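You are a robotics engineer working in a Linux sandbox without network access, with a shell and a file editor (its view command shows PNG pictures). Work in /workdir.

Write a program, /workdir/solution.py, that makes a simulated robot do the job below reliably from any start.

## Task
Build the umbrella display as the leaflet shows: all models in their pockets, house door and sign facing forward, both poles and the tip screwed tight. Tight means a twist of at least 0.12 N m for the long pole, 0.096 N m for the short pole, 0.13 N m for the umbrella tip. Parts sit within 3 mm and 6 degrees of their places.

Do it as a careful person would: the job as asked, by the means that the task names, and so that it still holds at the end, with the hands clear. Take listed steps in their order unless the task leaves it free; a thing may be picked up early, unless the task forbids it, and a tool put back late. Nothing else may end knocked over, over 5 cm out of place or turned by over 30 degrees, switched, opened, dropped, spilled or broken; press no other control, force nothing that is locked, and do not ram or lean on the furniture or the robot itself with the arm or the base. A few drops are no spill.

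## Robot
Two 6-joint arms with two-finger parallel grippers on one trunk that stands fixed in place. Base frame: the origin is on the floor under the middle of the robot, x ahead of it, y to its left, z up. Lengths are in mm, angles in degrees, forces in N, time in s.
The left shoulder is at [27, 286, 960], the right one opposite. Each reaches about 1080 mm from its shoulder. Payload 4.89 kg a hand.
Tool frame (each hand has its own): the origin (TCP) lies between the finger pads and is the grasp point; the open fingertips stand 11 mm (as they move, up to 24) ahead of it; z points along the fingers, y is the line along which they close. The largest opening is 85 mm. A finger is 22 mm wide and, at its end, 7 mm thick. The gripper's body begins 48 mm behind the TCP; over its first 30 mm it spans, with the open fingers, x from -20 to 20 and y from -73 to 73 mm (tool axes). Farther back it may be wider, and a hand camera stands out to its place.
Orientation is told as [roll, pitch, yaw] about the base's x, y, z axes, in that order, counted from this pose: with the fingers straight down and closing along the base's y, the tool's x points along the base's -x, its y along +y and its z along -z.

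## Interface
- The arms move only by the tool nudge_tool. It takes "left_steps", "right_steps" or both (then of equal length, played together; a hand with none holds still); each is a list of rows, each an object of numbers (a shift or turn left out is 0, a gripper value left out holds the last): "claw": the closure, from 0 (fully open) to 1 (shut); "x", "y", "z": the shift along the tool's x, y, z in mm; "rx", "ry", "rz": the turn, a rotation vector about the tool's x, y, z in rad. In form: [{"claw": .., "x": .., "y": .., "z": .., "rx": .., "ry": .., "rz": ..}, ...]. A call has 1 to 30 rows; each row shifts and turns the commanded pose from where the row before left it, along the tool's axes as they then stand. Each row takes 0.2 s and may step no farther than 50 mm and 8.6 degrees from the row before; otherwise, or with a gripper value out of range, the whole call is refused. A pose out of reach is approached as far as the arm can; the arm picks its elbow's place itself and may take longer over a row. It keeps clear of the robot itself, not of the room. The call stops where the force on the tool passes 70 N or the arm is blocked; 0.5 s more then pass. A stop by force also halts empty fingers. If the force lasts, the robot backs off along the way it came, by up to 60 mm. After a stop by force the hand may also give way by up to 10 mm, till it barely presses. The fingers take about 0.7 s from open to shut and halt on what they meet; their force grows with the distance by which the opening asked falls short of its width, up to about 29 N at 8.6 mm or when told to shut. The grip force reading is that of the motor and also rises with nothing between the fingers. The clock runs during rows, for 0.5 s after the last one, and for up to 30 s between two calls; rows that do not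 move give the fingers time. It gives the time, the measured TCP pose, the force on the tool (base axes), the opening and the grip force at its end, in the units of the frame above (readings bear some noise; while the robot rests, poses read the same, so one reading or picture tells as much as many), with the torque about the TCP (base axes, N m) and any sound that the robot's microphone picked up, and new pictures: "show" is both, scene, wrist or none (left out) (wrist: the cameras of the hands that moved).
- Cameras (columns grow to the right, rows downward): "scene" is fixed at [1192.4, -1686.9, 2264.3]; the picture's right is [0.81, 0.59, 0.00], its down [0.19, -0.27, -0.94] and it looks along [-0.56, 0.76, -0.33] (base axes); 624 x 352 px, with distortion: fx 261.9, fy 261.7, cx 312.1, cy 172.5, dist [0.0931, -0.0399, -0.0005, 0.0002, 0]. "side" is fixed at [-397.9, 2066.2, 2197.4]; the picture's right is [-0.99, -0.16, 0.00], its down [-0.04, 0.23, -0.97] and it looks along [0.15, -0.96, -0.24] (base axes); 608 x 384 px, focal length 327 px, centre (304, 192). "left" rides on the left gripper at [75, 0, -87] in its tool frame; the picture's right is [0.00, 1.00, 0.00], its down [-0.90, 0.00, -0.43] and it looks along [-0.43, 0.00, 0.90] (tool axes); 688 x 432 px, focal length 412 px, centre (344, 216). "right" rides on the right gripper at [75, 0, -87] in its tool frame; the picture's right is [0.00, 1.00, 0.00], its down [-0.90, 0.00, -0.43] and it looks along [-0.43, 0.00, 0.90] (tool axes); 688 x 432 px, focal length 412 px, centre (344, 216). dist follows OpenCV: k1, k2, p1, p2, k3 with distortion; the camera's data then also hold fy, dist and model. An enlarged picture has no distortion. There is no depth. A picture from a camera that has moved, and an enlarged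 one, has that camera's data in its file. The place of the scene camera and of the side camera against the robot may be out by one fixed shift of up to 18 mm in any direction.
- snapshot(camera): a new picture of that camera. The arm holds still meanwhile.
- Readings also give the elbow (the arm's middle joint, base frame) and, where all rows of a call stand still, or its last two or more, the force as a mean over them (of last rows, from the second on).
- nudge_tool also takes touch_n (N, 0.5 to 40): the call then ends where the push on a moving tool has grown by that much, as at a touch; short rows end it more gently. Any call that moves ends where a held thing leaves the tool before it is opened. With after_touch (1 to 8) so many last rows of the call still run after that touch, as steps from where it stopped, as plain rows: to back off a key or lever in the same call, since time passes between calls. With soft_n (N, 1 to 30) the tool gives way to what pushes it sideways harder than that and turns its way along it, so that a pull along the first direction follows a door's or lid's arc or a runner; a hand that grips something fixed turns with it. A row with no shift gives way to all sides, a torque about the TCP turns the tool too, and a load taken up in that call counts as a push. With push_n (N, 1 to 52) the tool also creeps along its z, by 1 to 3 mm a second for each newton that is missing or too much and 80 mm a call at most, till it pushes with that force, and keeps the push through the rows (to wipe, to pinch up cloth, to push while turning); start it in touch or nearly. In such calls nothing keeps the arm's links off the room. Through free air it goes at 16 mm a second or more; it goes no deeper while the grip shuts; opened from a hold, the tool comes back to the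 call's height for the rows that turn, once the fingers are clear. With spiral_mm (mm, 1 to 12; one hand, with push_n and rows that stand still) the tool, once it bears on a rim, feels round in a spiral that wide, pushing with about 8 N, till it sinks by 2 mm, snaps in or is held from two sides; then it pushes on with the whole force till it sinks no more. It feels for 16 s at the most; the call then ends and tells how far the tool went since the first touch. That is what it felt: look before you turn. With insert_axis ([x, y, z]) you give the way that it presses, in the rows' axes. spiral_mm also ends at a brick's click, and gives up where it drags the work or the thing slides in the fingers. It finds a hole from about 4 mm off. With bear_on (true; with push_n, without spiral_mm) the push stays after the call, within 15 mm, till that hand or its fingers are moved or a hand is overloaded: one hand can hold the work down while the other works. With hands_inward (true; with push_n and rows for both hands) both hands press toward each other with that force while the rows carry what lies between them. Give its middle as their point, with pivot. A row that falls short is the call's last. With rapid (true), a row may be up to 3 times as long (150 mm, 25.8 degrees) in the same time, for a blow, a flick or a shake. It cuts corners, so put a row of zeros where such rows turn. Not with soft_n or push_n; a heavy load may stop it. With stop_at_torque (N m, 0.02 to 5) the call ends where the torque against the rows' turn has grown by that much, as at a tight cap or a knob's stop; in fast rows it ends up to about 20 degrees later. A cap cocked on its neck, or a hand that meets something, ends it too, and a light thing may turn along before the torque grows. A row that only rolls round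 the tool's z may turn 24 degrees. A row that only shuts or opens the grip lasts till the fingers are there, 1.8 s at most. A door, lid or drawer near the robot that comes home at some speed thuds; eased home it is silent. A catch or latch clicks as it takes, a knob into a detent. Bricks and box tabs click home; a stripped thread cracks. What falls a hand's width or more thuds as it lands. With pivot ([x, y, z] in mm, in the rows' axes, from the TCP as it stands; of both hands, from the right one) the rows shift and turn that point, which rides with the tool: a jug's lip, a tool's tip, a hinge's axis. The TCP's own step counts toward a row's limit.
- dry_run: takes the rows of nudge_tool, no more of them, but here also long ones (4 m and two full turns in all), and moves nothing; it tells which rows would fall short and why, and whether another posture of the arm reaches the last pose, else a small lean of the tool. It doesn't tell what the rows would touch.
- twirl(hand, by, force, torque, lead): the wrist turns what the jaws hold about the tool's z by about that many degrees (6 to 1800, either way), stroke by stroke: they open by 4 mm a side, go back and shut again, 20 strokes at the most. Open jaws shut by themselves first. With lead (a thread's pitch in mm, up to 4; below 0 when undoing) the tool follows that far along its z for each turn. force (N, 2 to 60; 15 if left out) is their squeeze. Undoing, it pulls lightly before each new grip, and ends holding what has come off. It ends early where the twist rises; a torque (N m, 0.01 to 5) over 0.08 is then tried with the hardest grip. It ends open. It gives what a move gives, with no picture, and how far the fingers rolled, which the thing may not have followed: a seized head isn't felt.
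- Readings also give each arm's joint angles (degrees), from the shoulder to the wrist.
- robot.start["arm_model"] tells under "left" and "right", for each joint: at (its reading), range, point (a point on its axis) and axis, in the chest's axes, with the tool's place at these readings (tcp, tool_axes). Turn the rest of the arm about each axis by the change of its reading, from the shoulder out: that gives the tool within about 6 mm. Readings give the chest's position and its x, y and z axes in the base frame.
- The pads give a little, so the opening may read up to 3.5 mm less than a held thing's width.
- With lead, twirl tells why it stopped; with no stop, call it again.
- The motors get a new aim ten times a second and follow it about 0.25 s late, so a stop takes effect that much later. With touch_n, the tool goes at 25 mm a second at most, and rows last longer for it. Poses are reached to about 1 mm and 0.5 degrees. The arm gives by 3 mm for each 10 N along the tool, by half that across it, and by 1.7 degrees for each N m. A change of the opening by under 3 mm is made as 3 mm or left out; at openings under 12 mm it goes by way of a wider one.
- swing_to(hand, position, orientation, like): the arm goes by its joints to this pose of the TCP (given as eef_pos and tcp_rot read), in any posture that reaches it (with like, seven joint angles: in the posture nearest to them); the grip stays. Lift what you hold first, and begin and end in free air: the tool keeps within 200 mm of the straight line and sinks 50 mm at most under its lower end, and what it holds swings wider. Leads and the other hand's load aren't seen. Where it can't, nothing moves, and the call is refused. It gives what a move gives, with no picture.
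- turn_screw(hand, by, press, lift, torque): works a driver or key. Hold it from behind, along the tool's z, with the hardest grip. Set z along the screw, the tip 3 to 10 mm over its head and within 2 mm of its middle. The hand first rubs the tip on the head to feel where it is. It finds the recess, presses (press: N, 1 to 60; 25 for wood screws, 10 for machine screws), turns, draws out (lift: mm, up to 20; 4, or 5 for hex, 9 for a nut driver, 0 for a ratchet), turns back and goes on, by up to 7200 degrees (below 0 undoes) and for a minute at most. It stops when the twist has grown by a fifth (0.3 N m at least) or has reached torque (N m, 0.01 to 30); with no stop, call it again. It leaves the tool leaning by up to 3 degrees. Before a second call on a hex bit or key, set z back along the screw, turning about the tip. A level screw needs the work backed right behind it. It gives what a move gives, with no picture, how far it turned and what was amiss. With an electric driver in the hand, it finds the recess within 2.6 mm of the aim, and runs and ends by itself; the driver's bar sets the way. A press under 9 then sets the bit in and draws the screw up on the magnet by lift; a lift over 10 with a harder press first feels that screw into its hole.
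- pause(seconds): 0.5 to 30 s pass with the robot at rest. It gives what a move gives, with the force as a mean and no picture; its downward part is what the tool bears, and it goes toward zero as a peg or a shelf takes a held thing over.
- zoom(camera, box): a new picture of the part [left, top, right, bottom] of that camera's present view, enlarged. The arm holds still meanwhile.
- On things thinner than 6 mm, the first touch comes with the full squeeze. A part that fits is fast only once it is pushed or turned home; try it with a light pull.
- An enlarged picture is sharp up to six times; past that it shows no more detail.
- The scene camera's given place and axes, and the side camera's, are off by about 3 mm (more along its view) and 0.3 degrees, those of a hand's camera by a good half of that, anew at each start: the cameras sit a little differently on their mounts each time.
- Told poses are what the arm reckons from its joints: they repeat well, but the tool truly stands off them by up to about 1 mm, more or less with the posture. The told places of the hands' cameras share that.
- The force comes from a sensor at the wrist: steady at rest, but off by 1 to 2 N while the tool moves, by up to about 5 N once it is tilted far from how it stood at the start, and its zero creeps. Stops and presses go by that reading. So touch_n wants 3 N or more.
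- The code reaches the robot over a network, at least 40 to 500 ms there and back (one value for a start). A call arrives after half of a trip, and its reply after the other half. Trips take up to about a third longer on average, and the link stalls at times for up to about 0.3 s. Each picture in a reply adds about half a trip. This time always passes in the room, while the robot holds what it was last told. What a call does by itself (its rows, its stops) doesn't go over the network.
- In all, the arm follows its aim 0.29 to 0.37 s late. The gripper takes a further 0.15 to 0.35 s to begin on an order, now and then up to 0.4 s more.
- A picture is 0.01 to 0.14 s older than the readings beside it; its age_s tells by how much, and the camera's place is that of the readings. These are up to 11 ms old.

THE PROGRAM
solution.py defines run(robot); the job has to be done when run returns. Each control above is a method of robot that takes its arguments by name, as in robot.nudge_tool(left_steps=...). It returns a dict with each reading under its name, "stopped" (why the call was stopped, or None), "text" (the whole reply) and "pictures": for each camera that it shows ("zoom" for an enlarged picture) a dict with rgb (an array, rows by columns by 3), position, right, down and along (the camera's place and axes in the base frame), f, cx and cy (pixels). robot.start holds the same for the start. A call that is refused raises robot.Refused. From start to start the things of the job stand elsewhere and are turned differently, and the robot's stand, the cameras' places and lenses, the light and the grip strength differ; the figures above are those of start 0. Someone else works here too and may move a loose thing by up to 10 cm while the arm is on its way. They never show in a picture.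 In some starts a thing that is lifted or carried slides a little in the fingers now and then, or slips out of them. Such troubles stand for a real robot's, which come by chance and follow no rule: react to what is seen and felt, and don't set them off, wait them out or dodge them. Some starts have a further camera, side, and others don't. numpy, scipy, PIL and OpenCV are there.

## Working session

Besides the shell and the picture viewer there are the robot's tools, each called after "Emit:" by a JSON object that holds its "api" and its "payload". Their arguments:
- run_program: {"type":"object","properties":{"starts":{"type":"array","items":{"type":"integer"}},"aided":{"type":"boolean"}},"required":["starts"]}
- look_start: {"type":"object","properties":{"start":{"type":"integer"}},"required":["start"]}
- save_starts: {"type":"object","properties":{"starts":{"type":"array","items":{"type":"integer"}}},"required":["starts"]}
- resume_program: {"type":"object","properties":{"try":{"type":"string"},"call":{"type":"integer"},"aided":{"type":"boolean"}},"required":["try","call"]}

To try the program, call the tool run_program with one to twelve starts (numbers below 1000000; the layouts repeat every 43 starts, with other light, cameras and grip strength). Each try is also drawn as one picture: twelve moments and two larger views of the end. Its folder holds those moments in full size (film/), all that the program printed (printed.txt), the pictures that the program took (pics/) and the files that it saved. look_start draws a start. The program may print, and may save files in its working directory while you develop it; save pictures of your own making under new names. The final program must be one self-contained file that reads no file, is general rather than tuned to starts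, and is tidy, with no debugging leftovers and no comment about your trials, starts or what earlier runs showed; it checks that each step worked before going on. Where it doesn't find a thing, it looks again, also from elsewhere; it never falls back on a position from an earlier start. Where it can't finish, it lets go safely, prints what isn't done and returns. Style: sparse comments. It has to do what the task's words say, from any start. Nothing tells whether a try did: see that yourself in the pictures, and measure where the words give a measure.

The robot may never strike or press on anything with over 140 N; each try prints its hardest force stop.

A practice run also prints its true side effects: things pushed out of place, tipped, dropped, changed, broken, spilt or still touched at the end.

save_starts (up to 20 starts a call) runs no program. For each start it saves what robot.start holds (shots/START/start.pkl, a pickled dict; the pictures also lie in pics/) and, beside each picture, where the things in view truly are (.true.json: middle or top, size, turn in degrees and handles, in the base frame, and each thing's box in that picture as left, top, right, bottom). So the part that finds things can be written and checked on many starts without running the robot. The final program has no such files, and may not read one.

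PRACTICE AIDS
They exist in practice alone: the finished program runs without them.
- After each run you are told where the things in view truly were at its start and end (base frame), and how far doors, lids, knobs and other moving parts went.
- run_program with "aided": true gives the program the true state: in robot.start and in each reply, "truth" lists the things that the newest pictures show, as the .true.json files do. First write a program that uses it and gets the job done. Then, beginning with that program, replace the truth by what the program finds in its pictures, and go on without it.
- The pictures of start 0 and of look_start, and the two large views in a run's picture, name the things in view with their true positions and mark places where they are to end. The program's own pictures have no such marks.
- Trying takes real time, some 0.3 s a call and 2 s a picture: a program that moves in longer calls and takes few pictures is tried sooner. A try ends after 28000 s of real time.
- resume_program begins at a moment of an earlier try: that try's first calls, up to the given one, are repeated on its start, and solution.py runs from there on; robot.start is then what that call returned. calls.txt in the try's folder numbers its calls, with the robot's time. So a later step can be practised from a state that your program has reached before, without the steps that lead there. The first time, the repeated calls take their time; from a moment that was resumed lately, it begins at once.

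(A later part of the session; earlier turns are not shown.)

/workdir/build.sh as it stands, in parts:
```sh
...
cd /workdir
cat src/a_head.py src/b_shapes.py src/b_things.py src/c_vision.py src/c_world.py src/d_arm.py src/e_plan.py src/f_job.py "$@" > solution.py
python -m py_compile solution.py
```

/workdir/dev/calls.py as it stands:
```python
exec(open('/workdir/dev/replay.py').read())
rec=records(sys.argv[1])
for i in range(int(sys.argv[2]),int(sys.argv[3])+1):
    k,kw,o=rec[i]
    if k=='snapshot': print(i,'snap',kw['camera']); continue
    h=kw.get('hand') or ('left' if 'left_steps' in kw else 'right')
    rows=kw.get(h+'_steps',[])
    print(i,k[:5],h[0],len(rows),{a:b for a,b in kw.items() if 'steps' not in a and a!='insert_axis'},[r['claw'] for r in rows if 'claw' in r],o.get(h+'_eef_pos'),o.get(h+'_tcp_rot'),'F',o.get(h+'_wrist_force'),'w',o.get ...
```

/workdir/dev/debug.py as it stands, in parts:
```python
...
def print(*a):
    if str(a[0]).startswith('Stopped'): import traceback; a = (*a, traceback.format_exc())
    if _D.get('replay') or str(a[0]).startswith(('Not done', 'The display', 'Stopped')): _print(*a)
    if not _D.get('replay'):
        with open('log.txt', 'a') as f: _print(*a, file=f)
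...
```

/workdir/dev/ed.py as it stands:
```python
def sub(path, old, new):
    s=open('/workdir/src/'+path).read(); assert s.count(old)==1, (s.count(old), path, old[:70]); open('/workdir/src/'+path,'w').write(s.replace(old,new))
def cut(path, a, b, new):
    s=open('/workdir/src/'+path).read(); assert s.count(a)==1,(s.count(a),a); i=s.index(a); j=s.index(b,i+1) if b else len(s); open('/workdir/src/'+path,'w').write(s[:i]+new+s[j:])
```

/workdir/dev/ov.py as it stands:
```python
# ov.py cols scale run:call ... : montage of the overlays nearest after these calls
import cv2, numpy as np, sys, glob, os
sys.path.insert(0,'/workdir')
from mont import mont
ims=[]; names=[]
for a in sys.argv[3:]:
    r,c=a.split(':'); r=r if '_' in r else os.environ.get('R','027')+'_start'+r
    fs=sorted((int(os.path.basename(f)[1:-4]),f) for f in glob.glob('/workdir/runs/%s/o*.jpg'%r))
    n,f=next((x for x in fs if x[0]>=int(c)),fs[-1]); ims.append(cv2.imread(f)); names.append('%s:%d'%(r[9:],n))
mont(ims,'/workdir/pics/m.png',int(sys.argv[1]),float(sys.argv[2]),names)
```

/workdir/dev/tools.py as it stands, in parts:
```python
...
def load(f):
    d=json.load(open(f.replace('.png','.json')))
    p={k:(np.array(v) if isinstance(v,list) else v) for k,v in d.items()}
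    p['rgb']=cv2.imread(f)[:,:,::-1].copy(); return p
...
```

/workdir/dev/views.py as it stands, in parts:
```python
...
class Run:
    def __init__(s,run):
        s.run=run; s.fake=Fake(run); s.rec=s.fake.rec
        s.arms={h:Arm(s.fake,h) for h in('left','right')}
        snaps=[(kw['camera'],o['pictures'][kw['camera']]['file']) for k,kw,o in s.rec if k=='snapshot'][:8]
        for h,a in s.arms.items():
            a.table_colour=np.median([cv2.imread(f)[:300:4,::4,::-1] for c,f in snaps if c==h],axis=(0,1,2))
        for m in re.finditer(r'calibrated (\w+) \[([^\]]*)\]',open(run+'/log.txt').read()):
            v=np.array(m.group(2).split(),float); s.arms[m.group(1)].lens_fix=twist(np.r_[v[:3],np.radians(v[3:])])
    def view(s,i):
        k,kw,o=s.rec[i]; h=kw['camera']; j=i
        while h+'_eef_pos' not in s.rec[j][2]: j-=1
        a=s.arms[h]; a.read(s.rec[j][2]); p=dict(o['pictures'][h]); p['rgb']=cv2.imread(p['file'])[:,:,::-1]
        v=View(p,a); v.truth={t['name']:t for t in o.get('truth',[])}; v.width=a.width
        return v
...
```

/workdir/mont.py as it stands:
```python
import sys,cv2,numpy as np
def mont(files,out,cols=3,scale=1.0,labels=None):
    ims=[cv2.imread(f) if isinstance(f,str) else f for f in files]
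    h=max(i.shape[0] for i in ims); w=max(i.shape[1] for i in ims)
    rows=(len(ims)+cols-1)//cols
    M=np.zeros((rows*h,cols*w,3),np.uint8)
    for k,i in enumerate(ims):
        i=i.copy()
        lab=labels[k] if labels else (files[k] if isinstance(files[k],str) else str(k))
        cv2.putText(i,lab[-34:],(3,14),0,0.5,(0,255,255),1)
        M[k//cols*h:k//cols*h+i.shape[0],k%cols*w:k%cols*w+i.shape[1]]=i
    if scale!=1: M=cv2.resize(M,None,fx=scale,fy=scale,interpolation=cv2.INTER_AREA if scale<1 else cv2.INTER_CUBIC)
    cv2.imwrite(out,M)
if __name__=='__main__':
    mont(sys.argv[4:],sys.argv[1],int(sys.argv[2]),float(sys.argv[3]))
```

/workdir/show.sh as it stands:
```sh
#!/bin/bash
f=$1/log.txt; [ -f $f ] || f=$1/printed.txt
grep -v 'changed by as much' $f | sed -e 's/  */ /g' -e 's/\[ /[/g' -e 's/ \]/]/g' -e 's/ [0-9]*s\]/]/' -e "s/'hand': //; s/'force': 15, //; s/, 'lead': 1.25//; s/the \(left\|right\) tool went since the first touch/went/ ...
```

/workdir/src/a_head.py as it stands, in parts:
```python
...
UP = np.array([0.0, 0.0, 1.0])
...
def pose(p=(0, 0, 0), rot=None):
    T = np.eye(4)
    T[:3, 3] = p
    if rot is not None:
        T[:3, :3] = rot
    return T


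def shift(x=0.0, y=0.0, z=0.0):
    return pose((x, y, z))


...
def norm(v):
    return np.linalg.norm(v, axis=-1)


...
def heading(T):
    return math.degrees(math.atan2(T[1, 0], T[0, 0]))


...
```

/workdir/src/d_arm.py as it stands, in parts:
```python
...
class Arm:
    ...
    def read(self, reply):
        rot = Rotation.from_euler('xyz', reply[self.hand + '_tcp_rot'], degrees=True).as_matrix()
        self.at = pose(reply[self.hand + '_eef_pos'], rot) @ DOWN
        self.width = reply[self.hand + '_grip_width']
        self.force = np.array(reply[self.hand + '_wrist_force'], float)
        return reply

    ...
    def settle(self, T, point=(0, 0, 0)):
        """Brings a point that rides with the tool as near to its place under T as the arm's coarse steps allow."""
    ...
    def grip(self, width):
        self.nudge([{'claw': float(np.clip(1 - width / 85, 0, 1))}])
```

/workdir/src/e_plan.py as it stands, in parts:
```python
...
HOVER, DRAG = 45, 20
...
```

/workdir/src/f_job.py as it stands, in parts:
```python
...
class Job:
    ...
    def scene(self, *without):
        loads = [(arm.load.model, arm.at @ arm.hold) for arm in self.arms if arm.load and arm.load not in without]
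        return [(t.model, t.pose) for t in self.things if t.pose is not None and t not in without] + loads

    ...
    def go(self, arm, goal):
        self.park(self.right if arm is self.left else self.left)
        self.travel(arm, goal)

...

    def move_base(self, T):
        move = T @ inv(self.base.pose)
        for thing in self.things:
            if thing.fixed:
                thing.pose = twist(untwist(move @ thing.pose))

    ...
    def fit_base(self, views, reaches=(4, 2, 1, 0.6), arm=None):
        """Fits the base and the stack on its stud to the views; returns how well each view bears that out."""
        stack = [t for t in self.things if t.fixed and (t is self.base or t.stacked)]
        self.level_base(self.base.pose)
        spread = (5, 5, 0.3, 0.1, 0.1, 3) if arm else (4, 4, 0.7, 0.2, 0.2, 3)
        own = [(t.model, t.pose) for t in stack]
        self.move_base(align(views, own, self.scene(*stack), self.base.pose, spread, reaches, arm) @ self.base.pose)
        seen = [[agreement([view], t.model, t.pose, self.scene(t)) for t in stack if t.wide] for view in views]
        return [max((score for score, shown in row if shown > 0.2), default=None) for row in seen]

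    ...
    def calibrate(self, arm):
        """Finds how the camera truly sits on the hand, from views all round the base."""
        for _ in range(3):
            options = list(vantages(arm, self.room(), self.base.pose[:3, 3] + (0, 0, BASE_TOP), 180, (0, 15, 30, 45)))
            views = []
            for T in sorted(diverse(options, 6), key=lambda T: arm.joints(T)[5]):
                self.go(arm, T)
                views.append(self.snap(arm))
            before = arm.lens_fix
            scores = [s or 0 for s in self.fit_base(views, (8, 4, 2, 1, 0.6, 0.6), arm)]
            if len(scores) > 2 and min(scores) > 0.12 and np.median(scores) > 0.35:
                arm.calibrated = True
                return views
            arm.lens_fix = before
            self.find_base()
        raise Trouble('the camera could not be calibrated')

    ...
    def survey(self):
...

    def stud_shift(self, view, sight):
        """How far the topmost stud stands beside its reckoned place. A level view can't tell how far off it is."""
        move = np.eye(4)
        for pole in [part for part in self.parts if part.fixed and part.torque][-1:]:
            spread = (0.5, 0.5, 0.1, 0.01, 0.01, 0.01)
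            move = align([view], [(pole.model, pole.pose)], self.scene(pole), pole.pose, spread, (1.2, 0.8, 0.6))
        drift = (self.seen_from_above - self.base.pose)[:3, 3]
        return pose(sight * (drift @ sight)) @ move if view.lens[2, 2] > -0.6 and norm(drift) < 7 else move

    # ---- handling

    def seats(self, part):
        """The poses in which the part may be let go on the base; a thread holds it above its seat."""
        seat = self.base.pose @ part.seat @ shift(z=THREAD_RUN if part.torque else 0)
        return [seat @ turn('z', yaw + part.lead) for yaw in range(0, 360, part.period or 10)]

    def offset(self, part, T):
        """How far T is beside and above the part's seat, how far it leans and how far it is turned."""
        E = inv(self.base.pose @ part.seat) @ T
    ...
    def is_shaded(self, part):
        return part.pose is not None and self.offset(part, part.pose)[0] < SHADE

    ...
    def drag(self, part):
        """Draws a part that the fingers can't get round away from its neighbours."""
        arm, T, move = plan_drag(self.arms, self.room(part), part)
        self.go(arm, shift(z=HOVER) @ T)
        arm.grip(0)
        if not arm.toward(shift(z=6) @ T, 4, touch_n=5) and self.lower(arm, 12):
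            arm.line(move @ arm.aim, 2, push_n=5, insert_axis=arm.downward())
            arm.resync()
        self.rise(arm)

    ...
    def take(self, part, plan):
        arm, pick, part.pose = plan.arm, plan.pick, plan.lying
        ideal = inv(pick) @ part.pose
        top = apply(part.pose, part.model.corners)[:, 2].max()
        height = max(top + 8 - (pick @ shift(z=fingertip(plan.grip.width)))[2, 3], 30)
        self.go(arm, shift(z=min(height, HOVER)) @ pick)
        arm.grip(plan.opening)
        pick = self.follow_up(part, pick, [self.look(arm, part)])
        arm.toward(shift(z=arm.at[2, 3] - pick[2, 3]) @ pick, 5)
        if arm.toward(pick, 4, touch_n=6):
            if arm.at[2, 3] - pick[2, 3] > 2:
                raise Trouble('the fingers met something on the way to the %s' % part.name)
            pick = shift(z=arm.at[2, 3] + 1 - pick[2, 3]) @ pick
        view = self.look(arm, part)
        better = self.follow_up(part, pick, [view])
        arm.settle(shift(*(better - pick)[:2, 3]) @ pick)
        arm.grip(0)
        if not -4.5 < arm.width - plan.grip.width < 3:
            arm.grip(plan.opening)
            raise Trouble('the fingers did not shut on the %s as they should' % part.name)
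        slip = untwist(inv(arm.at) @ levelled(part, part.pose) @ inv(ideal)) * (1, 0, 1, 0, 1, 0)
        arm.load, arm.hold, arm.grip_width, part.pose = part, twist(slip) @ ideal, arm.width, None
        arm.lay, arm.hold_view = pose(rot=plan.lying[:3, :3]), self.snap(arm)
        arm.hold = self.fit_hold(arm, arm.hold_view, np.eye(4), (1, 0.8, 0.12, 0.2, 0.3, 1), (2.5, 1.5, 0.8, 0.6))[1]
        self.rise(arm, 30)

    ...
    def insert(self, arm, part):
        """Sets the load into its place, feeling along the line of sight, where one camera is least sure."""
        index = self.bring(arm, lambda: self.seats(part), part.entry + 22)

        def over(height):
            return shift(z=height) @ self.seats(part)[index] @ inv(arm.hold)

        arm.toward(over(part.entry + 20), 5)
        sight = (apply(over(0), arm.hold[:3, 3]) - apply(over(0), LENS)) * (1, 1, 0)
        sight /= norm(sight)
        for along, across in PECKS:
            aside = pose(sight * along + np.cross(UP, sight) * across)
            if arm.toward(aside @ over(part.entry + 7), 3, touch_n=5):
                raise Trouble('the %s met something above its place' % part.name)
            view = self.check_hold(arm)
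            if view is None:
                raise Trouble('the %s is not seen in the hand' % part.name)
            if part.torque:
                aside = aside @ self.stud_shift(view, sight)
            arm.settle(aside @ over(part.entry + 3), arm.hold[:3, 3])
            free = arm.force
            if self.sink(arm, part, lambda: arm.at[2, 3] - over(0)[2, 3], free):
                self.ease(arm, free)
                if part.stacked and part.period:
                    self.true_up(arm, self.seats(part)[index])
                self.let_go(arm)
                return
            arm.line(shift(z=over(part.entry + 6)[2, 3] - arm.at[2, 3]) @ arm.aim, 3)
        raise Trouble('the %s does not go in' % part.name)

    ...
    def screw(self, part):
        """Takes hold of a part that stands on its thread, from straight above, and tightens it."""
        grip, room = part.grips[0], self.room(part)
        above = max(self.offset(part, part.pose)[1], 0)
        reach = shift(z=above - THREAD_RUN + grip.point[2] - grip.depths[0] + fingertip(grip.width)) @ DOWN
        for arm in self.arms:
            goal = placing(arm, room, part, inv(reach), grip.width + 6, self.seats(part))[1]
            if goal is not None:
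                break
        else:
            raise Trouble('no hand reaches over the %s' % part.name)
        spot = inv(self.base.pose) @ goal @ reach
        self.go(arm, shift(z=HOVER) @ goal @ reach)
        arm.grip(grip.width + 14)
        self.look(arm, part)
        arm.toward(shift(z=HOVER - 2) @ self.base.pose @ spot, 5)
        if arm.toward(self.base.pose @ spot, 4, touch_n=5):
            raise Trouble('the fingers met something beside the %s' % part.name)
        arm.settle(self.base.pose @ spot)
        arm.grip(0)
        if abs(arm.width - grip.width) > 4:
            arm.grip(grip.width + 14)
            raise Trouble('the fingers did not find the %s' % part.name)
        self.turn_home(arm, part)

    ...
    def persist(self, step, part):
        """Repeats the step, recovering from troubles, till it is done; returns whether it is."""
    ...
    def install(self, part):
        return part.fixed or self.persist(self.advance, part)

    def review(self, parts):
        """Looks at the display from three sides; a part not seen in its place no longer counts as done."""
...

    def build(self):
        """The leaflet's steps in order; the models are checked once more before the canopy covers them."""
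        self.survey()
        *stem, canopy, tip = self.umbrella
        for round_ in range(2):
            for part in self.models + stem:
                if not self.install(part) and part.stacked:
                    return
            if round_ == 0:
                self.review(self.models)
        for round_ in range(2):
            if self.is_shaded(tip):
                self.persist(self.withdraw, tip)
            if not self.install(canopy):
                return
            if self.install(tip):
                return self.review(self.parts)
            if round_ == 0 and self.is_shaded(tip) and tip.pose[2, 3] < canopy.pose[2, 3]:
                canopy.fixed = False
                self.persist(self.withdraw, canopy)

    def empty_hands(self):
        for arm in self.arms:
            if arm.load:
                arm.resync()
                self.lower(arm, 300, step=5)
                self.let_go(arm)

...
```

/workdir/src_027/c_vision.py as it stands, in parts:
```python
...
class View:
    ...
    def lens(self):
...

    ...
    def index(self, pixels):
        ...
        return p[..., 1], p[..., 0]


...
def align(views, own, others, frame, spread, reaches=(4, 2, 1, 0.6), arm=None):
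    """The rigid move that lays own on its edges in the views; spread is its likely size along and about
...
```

```bash
cd /workdir && ./show.sh runs/030_start104 | awk -F'[][]' '$2>=498 && $2<=535 || /base is not/' | cut -c1-150; echo; ./show.sh runs/030_start107 | grep -B6 -A3 'base is not' | cut -c1-150; echo;  ./show.sh runs/030_start98 | sed -n '/== long pole/,/== short/p' | grep -v find1 | cut -c1-130 | head -44
```

```text
[500] took short pole width 16.1
[502] DROP short pole at [-0.21 20.4 131.79]
[506] find1 0.87 l [827.7 -25.6 770.7] off [49.1 -69.9 84.9 0.] err [4.8 -0.3 -7.8] yaw 0 tilt 85/68
[508] find2 0.63 l [829.6 -24.5 767.4] off [50.2 -73.5 67.6 0.] err [0. -2.2 -0.] yaw 0 tilt 68/68
[508] plan short pole left cost 6.1 grip None 16 open 21 lean 45/23 goal [789.73 6.09 845.83]
short pole: the base is not where it was
[533] find1 0.35 l [860.3 -18.7 789.6] off [44.4 -51.1 40.1 0.] err [-21.6 -19.1 51.] yaw 0 tilt 40/90
[535] find2 0.79 l [878.4 -25.8 769.3] off [64.1 -71.2 90.6 0.] err [-0.3 -0.3 0.9] yaw 0 tilt 89/90
[535] plan short pole right cost 7.2 grip None 16 open 25 lean 0/0 goal [555.67 39.76 748.1]

[559] took canopy width 25.8
[561] hold stayed 0.12 [0.5, 0.2, 4.3, 1.6] q 0.86 est-true [-0.2 0.4 -2.2] tilt 1/0 off [-110.9 101. 46.6]
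[563] hold stayed 0.99 same 0.0 q 0.89 est-true [-0.3 0.3 -2.4] tilt 0/1 off [-118.4 92.8 49.8]
[565] sound thud
[565] DROP canopy at [-0.31 19.13 199.]
canopy: dropped on purpose
canopy: the base is not where it was
[588] find1 0.89 l [692.9 51.4 829.3] off [46.5 -22.5 58.8 14.3] err [-1.7 -1. 4.3] yaw 0 tilt 59/59
[590] find1 0.92 l [695.4 53.1 825.4] off [48.4 -25.9 58.2 12.9] err [0.7 0.5 0.7] yaw -1 tilt 58/59
[592] find2 0.91 l [695.4 53. 825.2] off [48.3 -26.1 58.5 13.3] err [0.8 0.5 0.4] yaw -1 tilt 59/59

[331] == long pole
[335] find2 0.87 l [874. -178.7 749.9] off [296.6 -20.3 0.2 0.] err [0.2 1.3 0.3] yaw 0 tilt 0/0
[349] calibrated right [-1.82 -2.54 -1.36 0.03 0.28 -0.45] [769.91 104.16 739.55 0.02 -0.01 -89.51]
[355] find2 0.76 r [873.9 -180.7 749.9] off [297.1 -19.7 0.2 0.] err [-0.2 -0.6 0.4] yaw 0 tilt 0/0
[355] plan long pole right cost 2.2 grip None 16 open 31 lean 15/15 goal [789.9 104.32 774.56]
[364] took long pole width 15.6
[366] DROP long pole at [51.43 42.82 108.15]
long pole: dropped on purpose
[372] find2 0.88 l [829.6 4. 748.1] off [109.3 -21.8 80.8 0.] err [0.5 1.2 0.4] yaw 0 tilt 81/80
[372] plan long pole right cost 8.9 grip None 16 open 31 lean 15/66 goal [788.92 105.35 775.01]
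[383] took long pole width 16.0
[385] hold stayed 0.63 same -0.9 q 0.58 est-true [-1.1 -0.7 -0.4] tilt 0/1 off [0.8 -0.3 32.6]
[388] hold stayed 0.78 same 0.3 q 0.58 est-true [-0.6 -1.7 0.1] tilt 0/1 off [-0.3 0.4 16.]
[396] sink MISS 5.1
[399] hold stayed 0.59 same -0.5 q 0.58 est-true [-1.2 -1. 0.2] tilt 1/0 off [0.3 1.1 15.5]
[409] sink MISS 5.2
[412] hold stayed 0.63 same -0.1 q 0.54 est-true [-1.3 -0.9 -0.2] tilt 0/1 off [-0.1 -1. 15.8]
[418] sink MISS 4.8
[421] hold stayed 0.59 [-0.0, 4.0, 0.1, 4.3] q 0.73 est-true [0.8 -1.3 -1.1] tilt 4/0 off [1.6 -3.9 14.4]
[430] sink MISS 4.0
[433] hold stayed 0.75 same -0.4 q 0.67 est-true [1. -1.8 -0.7] tilt 1/5 off [1.7 0.5 15.8]
[439] sink MISS 3.8
[442] hold stayed 0.73 same 0.0 q 0.75 est-true [0.8 -1.6 -1.4] tilt 0/5 off [-0.6 -1.4 16.2]
[447] sink MISS 3.7
[450] hold stayed 0.83 same -0.1 q 0.72 est-true [1.2 -0.8 -0.6] tilt 0/4 off [0.6 0.5 15.6]
[458] sink MISS 3.9
[461] hold stayed 0.67 same -0.2 q 0.76 est-true [0.6 -1.2 -0.6] tilt 0/5 off [-1.3 3.2 16.1]
[468] sink MISS 3.8
[471] hold stayed 0.85 same 0.1 q 0.73 est-true [0.2 -1.2 -0.4] tilt 0/4 off [1.7 -1.8 16.5]
[477] sink MISS 3.5
[480] hold stayed 0.62 same -0.3 q 0.69 est-true [0.9 -1.5 -0.8] tilt 0/5 off [-0.9 -0.9 16.9]
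[487] sink MISS 3.8
[490] hold stayed 0.63 same 0.3 q 0.69 est-true [1. -0.7 -0.8] tilt 0/5 off [1.5 1.7 15.9]
[498] sink MISS 3.9
[501] hold stayed 0.84 same -0.2 q 0.77 est-true [1. -1.3 -1.] tilt 0/5 off [-2. 3.5 15.9]
[506] sink MISS 3.9
[509] hold stayed 0.76 same 0.1 q 0.68 est-true [0.8 -1.4 0.] tilt 0/5 off [1.6 -3.2 15.7]
[516] sink MISS 3.4
long pole: the long pole does not go in
[520] hold stayed 0.27 same -0.1 q 0.75 est-true [1.6 -1.5 -1.6] tilt 81/74 off [46.7 -233. 3.7]
[531] find2 0.92 l [556.2 58.7 747.2] off [240.8 -22.6 89.7 0.] err [0.2 0.8 -0.6] yaw 0 tilt 90/90
[531] plan long pole left cost 8.3 grip None 16 open 31 lean 30/60 goal [791.9 108.19 774.51]
[542] took long pole width 16.0
[544] hold stayed 0.62 same 0.4 q 0.70 est-true [1.5 0.6 1.] tilt 0/0 off [-0.3 0.1 31.2]
```

```bash
cd /workdir && ./show.sh runs/030_start98 | sed -n '/== long pole/,/== short/p' | grep -v find1 | cut -c1-130 | tail -n +45 | grep -v 'sink MISS' | head -40; python dev/calls.py runs/030_start104 508 513 | cut -c1-260; python dev/ov.py 3 0.7 030_start104:508 030_start104:511 030_start104:512 030_start98:388 030_start98:547 030_start98:570
```

```text
[547] hold stayed 0.68 same -0.3 q 0.55 est-true [1.4 0.4 0.8] tilt 0/0 off [-0.3 0.2 16.4]
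[556] hold stayed 0.54 [-0.2, -0.1, -0.3, 1.1] q 0.65 est-true [0.1 1. 0.8] tilt 0/0 off [0.4 1. 17.5]
[564] hold stayed 0.78 same -0.1 q 0.65 est-true [0.6 0.7 0.1] tilt 0/0 off [-0.8 -1. 16.4]
[572] hold stayed 0.81 same -0.3 q 0.67 est-true [0.7 0.8 1.] tilt 0/0 off [-1.6 0.8 15.8]
[583] hold stayed 0.79 same 0.0 q 0.62 est-true [0.4 1.1 0.5] tilt 0/0 off [0.1 -0.4 16.4]
[596] hold stayed 0.85 same 0.0 q 0.62 est-true [0.7 0.5 0.4] tilt 0/1 off [-1.2 -1.2 16.2]
[605] hold stayed 0.79 same -0.2 q 0.67 est-true [0.4 0.6 0.9] tilt 0/0 off [0.7 0.8 16.2]
[617] hold stayed 0.72 same -0.0 q 0.66 est-true [1. 1. 0.7] tilt 0/0 off [0.2 2.4 15.7]
[630] hold stayed 0.76 same -0.2 q 0.65 est-true [0.4 0.9 0.7] tilt 0/0 off [-0.7 -2.4 15.3]
[639] hold stayed 0.80 same 0.4 q 0.63 est-true [0.8 0.7 0.8] tilt 0/0 off [-3.4 0.5 15.9]
[650] hold stayed 0.76 same -0.1 q 0.65 est-true [0.7 0.7 1.3] tilt 0/0 off [1.8 -1. 15.7]
[661] hold stayed 0.75 same -0.2 q 0.62 est-true [0.2 0.8 0.9] tilt 0/0 off [1.7 3.9 16.3]
[670] hold stayed 0.76 same -0.2 q 0.63 est-true [0.8 0.3 0.9] tilt 0/1 off [-1.1 -3.7 15.9]
long pole: the long pole does not go in
[680] hold stayed 0.71 same -0.3 q 0.81 est-true [-0.5 -0.2 0.7] tilt 90/90 off [30.8 -239.9 4.3]
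[689] find2 0.95 l [553.2 78.8 748.] off [239.8 -21.5 90.1 0.] err [0.3 0.7 -0.1] yaw 0 tilt 90/90
[689] plan long pole left cost 8.1 grip None 16 open 31 lean 45/45 goal [791.4 106.67 774.57]
[701] took long pole width 16.0
[703] hold stayed 0.09 [0.2, -2.0, 0.1, 2.9] q 0.72 est-true [0.4 0.6 -1.4] tilt 2/4 off [0.1 1.9 32.7]
[706] hold stayed 0.76 same -0.3 q 0.72 est-true [0.6 1. -1.2] tilt 0/2 off [0.5 0.8 16.4]
[716] hold stayed 0.77 same 0.2 q 0.74 est-true [0.4 1.2 -1.3] tilt 0/1 off [0.3 1.4 15.6]
[725] hold stayed 0.69 same -0.1 q 0.74 est-true [0.7 1.4 -1.7] tilt 0/1 off [0.2 -2. 16.7]
[735] sink in 1.7
[742] find2 0.81 l [789.5 106.4 775.] off [0.8 4.9 0.2 0.] err [-0.5 1.3 0.5] yaw 0 tilt 0/0
[749] twirl {'left', 'by': 1020, 'torque': 0.22} [('fingers rolled', 1020.0)] [789.2, 106.8, 842.7]
[750] twirl {'left', 'by': 1020, 'torque': 0.22} TIGHT [('fingers rolled', 428.0)] [789.0, 107.0, 841.9]
[757] find2 0.87 l [789.2 106.7 769.8] off [0.3 -0.2 0.2 0.] err [0.3 0.6 0.3] yaw 0 tilt 0/0
[757] INSTALLED long pole cpu 296
[757] == short pole
[841] == long pole
[841] INSTALLED long pole cpu 318
[841] == short pole
508 snap left
509 nudge l 30 {} [] [832.4, 21.2, 917.8] [-19.8, 35.0, 64.9] F [2.3, -2.0, -1.3] w 84.8  
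510 nudge l 11 {} [] [823.1, 24.4, 825.4] [0.4, 45.1, 97.5] F [-1.3, -0.9, 0.3] w 85.3  
511 nudge l 1 {} [0.7529411764705882] [821.8, 23.2, 825.9] [0.3, 45.2, 97.2] F [-5.7, -2.8, 2.9] w 22.4  
512 snap left
513 nudge l 6 {} [] [823.7, 23.9, 869.8] [0.0, 44.9, 97.4] F [2.2, -2.0, -2.2] w 21.3  
```

View /workdir/pics/m.png

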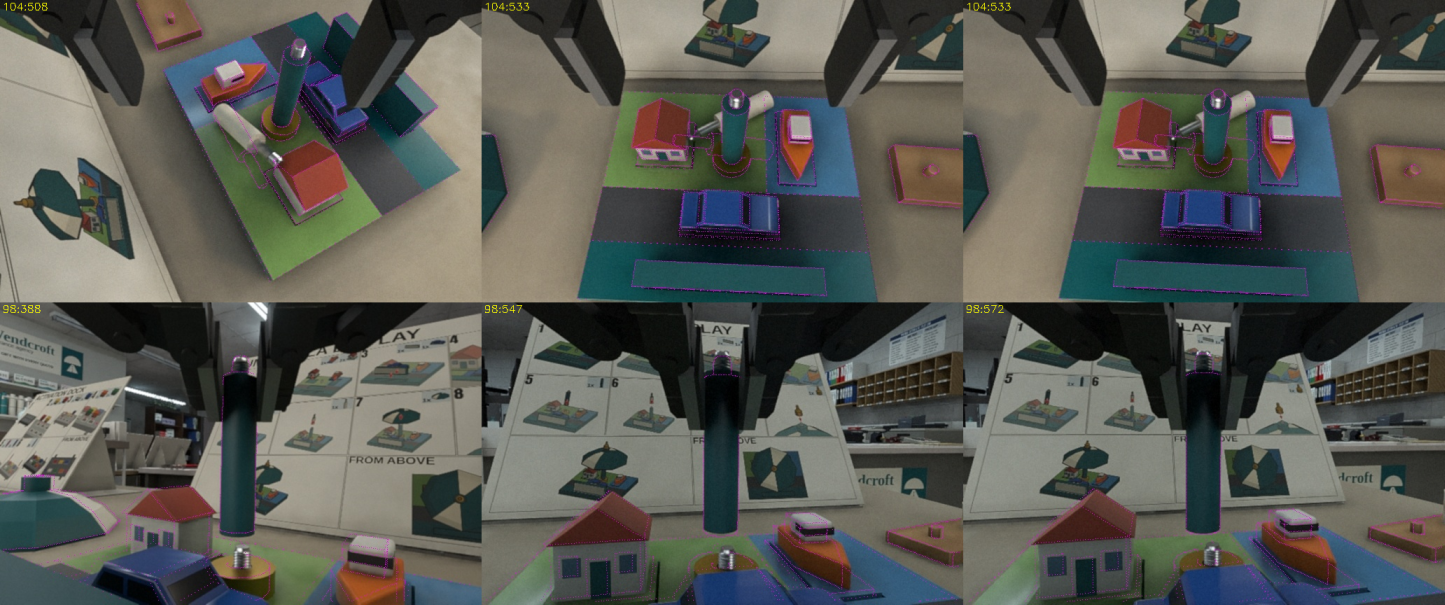

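```bash
cd /workdir && python - <<'EOF'
import cv2
from mont import mont
ims=[cv2.resize(cv2.imread('runs/030_start98/o%d.jpg'%c)[240:432,40:640],None,fx=2.4,fy=2.4,interpolation=cv2.INTER_CUBIC) for c in (544,547,572)]
mont(ims,'pics/m.png',1,0.9,['544','547','572'])
EOF
python - <<'EOF'
import pickle,numpy as np
exec(open('/workdir/dev/views.py').read())
H=pickle.load(open('/workdir/runs/030_start98/holds.pkl','rb'))
for h in H:
    if h[2]=='long pole' and h[1]<730:
        B=dict(h[5])['base']; print(h[1], (B@shift(0,20,20))[:3,3].round(1), round(heading(B),1), end=' | ')
EOF
```

```text
385 [788.9 105.4 760. ] -89.6 | 388 [788.9 105.4 760. ] -89.6 | 399 [788.9 105.4 760. ] -89.6 | 412 [788.9 105.4 760. ] -89.6 | 421 [788.9 105.4 760. ] -89.6 | 433 [788.9 105.4 760. ] -89.6 | 442 [788.9 105.4 760. ] -89.6 | 450 [788.9 105.4 760. ] -89.6 | 461 [788.9 105.4 760. ] -89.6 | 471 [788.9 105.4 760. ] -89.6 | 480 [788.9 105.4 760. ] -89.6 | 490 [788.9 105.4 760. ] -89.6 | 501 [788.9 105.4 760. ] -89.6 | 509 [788.9 105.4 760. ] -89.6 | 520 [788.9 105.4 760. ] -89.6 | 544 [791.9 108.2 759.5] -90.1 | 547 [791.9 108.2 759.5] -90.1 | 556 [791.9 108.2 759.5] -90.1 | 564 [791.9 108.2 759.5] -90.1 | 572 [791.9 108.2 759.5] -90.1 | 583 [791.9 108.2 759.5] -90.1 | 596 [791.9 108.2 759.5] -90.1 | 605 [791.9 108.2 759.5] -90.1 | 617 [791.9 108.2 759.5] -90.1 | 630 [791.9 108.2 759.5] -90.1 | 639 [791.9 108.2 759.5] -90.1 | 650 [791.9 108.2 759.5] -90.1 | 661 [791.9 108.2 759.5] -90.1 | 670 [791.9 108.2 759.5] -90.1 | 680 [791.9 108.2 759.5] -90.1 | 703 [791.4 106.7 759.6] -89.9 | 706 [791.4 106.7 759.6] -89.9 | 716 [791.4 106.7 759.6] -89.9 | 725 [791.4 106.7 759.6] -89.9 | 
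```

View /workdir/pics/m.png

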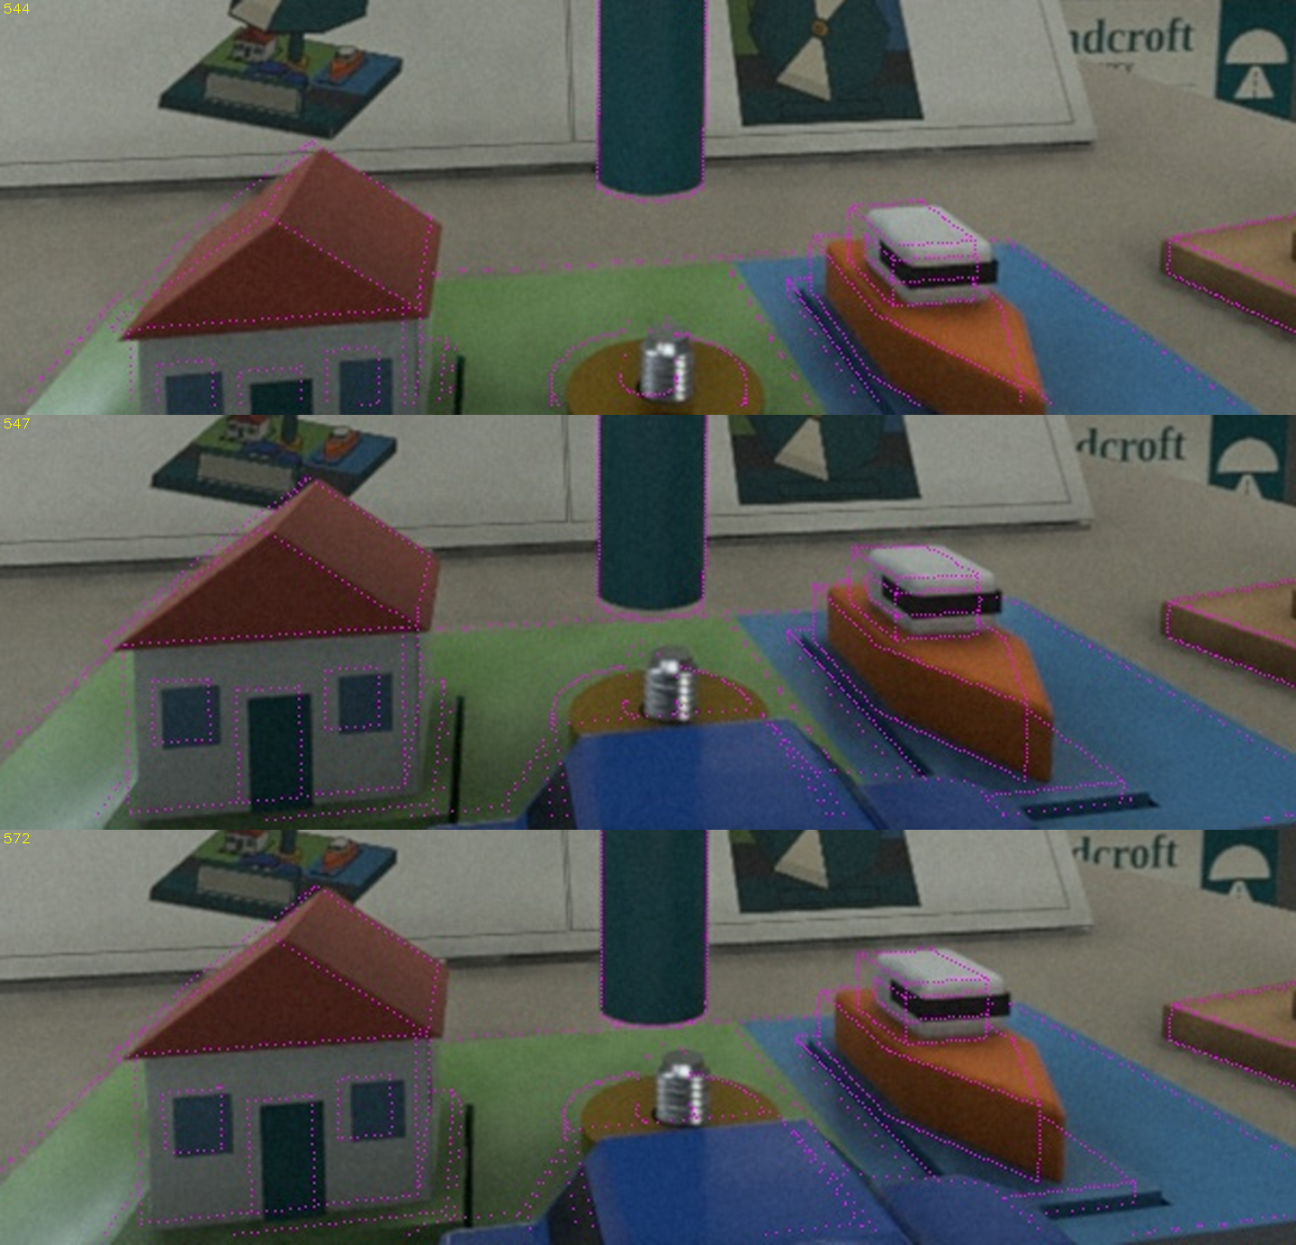

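```bash
cd /workdir && cat > /tmp/e1.py <<'EOF'
exec(open('/workdir/dev/ed.py').read())
cut('f_job.py', '    def stud_shift', '    # ---- handling', '''    def stud_shift(self, view, sight):
        """How far the topmost stud stands beside its reckoned place. A level view can't tell how far off it is."""
        frame = pose(self.base.pose[:3, 3], np.column_stack([sight, np.cross(UP, sight), UP]))
        move = np.eye(4)

        def fitted(things, spread, reaches):
            own = [(t.model, move @ t.pose) for t in things]
            return align([view], own, self.scene(*things), frame, (*spread, 0.01, 0.01, 0.01), reaches) @ move

        if view.lens[2, 2] > -0.6:
            drift = (self.seen_from_above - self.base.pose)[:3, 3]
            move = pose(sight * (drift @ sight) * (norm(drift) < 7))
            move = fitted(self.stack(), (0.05, 2, 0.5), (4, 2, 1, 0.6))
        for pole in [part for part in self.stack() if part.torque][-1:]:
            move = fitted([pole], (0.5, 0.5, 0.1), (1.2, 0.8, 0.6))
        return shift(*move[:2, 3])

''')
sub('f_job.py', '''        stack = [t for t in self.things if t.fixed and (t is self.base or t.stacked)]
''', '''        stack = self.stack()
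''')
sub('f_job.py', '''    def move_base(self''', '''    def stack(self):
        return [self.base] + [part for part in self.umbrella if part.fixed]

    def move_base(self''')
sub('f_job.py', '''        self.go(arm, shift(z=min(height, HOVER)) @ pick)
        arm.grip(plan.opening)
''', '''        arm.grip(plan.opening)
        self.go(arm, shift(z=min(height, HOVER)) @ pick)
''')
sub('f_job.py', '''        self.go(arm, shift(z=HOVER) @ T)
        arm.grip(0)
''', '''        arm.grip(0)
        self.go(arm, shift(z=HOVER) @ T)
''')
sub('f_job.py', '''        self.go(arm, shift(z=HOVER) @ goal @ reach)
        arm.grip(grip.width + 14)
''', '''        arm.grip(grip.width + 14)
        self.go(arm, shift(z=HOVER) @ goal @ reach)
''')
EOF
python /tmp/e1.py && ./build.sh && cat > dev/t_stud.py <<'EOF'
exec(open('dev/views.py').read())
def old(self, view, sight):
    move = np.eye(4)
    for pole in [part for part in self.parts if part.fixed and part.torque][-1:]:
        move = align([view], [(pole.model, pole.pose)], self.scene(pole), pole.pose, (0.5, 0.5, 0.1, 0.01, 0.01, 0.01), (1.2, 0.8, 0.6))
    return move
for run in sys.argv[1:]:
    R=Run(run); H=pickle.load(open(run+'/holds.pkl','rb')); log=open(run+'/log.txt').read(); out=[]; n={}
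    sinks=[(int(a),b) for a,b in re.findall(r'\[ *(\d+)\] +sink (\w+)',log)]
    for _,c,name,_,hold,poses in H:
        J=Job(R.fake); p=next(t for t in J.parts if t.name==name)
        if not p.torque: continue
        res=next((b for a,b in sinks if 0<a-c<14 and not any(c<h[1]<a for h in H)),None)
        if not res: continue
        for t in J.things: t.pose=dict(poses).get(t.name)
        for t in J.umbrella[:J.umbrella.index(p)]: t.fixed=True
        v=R.view(c)
        if v.lens[2,2]<=-0.6: continue
        n[name]=n.get(name,0)+1
        if n[name]>3 and res!='in' and n[name]%5: continue
        arm=J.left if v.arm.hand=='left' else J.right; arm.at,arm.load,arm.hold=v.tool,p,hold; J.seen_from_above=J.base.pose
        s=((v.tool@hold)[:3,3]-v.lens[:3,3])*(1,1,0); s/=norm(s); a=np.cross(UP,s)
        out.append('%s%d %s %.1f>%.1f'%(name[0],c,res[0],old(J,v,s)[:3,3]@a,J.stud_shift(v,s)[:3,3]@a))
    print(run[5:],'; '.join(out))
EOF
python dev/t_stud.py runs/030_start{98,99,100,103,104,105,106,107} runs/027_start93 > /tmp/a.txt 2>&1 & python dev/t_stud.py runs/026_start5[2-9] runs/026_start6* > /tmp/b.txt 2>&1; wait; cat /tmp/a.txt /tmp/b.txt
```

```text
030_start98 l388 M 0.0>-2.6; l399 M 0.0>-2.5; l412 M 0.0>-2.5; l433 M 0.0>-2.7; l480 M 0.0>-2.8; l556 M 0.0>-2.3; l605 M 0.0>-2.4; l661 M 0.0>-2.6; l725 i 0.0>-1.1
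030_start99 s553 M 0.2>0.2; s563 M 0.3>0.3; s575 M 0.1>0.1; s594 M 0.0>0.0; s636 i 0.2>0.2; t879 M 0.1>0.1; t890 M 0.0>0.0; t903 i 0.0>0.0
030_start100 s640 M 0.0>-4.0; s649 M 0.1>-3.9; s658 M 0.0>-3.8; s676 M 0.0>-3.8; s724 M 0.0>-4.0; t991 i 0.0>0.0
030_start103 l426 i 0.0>0.4; s559 i 0.0>0.0; t717 i 0.1>0.1
030_start104 l409 M 0.0>-2.2; l422 M 0.0>-1.9; l431 M 0.0>-1.9; l453 i 0.0>-1.7; s583 M 0.1>1.7; s591 M 0.1>1.3; s601 M 0.0>1.7; s624 M 0.1>1.7; s635 i 0.3>1.6; t771 i 0.0>0.0
030_start105 s451 M -0.0>-0.0; s461 M 0.2>0.2; s469 i 0.1>0.1; t649 M 0.0>0.0; t659 M 0.1>0.1; t670 i -0.0>-0.0
030_start106 t649 i 0.4>0.4
030_start107 l427 i 0.0>0.1; t672 i -0.2>-0.1
027_start93 l408 i 0.0>-0.1
026_start52 t384 M 0.3>0.3; t392 M 0.3>0.3; t402 i 0.5>0.5
026_start53 t368 M -0.3>-0.3; t381 M -0.1>-0.1; t391 M 0.0>0.1; t410 M -0.2>-0.2; t418 i -0.2>-0.2
026_start54 t1357 i -0.0>-0.0
026_start55 t362 i -0.1>-0.1
026_start56 t390 M -0.2>-0.2; t400 M -0.2>-0.2; t408 i -0.2>-0.2
026_start57 
026_start58 t397 M -0.2>-0.2; t410 M -0.2>-0.2; t420 i -0.1>-0.1
026_start59 t475 i -0.1>-0.1
026_start60 t358 i -0.2>-0.2
026_start61 
026_start62 
026_start63 t398 M -0.0>-0.1; t406 M -0.1>-0.1; t417 M -0.1>-0.1; t435 M -0.0>-0.0; t476 i 0.1>0.1
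```

```bash
cd /workdir && cat > /tmp/e1.py <<'EOF'
exec(open('/workdir/dev/ed.py').read())
sub('f_job.py', '''    def stud_shift(self, view, sight):
        """How far the topmost stud stands beside its reckoned place. A level view can't tell how far off it is."""''',
'''    def seat_shift(self, view, sight):
        """How far the base and its topmost stud stand beside their reckoned place.
        A level view can't tell how far off they are, so there the last look from above counts."""''')
sub('f_job.py', '''            if part.torque:
                aside = aside @ self.stud_shift(view, sight)
            arm.settle(aside @ over(part.entry + 3), arm.hold[:3, 3])
''', '''            arm.settle(aside @ self.seat_shift(view, sight) @ over(part.entry + 3), arm.hold[:3, 3])
''')
sub('f_job.py', '''                arm.calibrated = True
''', '''                arm.calibrated, self.seen_from_above = True, self.base.pose
''')
cut('f_job.py', '    def build(self)', '    def empty_hands', '''    def crown(self, canopy, tip):
        """Puts on the canopy and the tip; the canopy comes off again if the tip has got under it."""
        for round_ in range(2):
            if self.is_shaded(tip):
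                self.persist(self.withdraw, tip)
            if not self.install(canopy) or self.install(tip):
                return
            if round_ == 0 and self.is_shaded(tip) and tip.pose[2, 3] < canopy.pose[2, 3]:
                canopy.fixed = False
                self.persist(self.withdraw, canopy)

    def build(self):
        """The leaflet's steps in order; the models are checked before the canopy covers them, and at the end."""
        self.survey()
        *stem, canopy, tip = self.umbrella
        for round_ in range(2):
            for part in self.models + stem:
                if not self.install(part) and part.stacked:
                    return
            if round_ == 0:
                self.review(self.models)
        self.crown(canopy, tip)
        standing = [part for part in self.models if part.fixed]
        self.review(self.parts)
        for part in standing:
            self.install(part)

''')
EOF
python /tmp/e1.py && sed -i 's/stud_shift/seat_shift/' dev/t_stud.py && ./build.sh dev/debug.py && awk 'length>120{print FILENAME": "FNR}' src/*.py; cp -r src src_031
```

```text
src/f_job.py: 357
```

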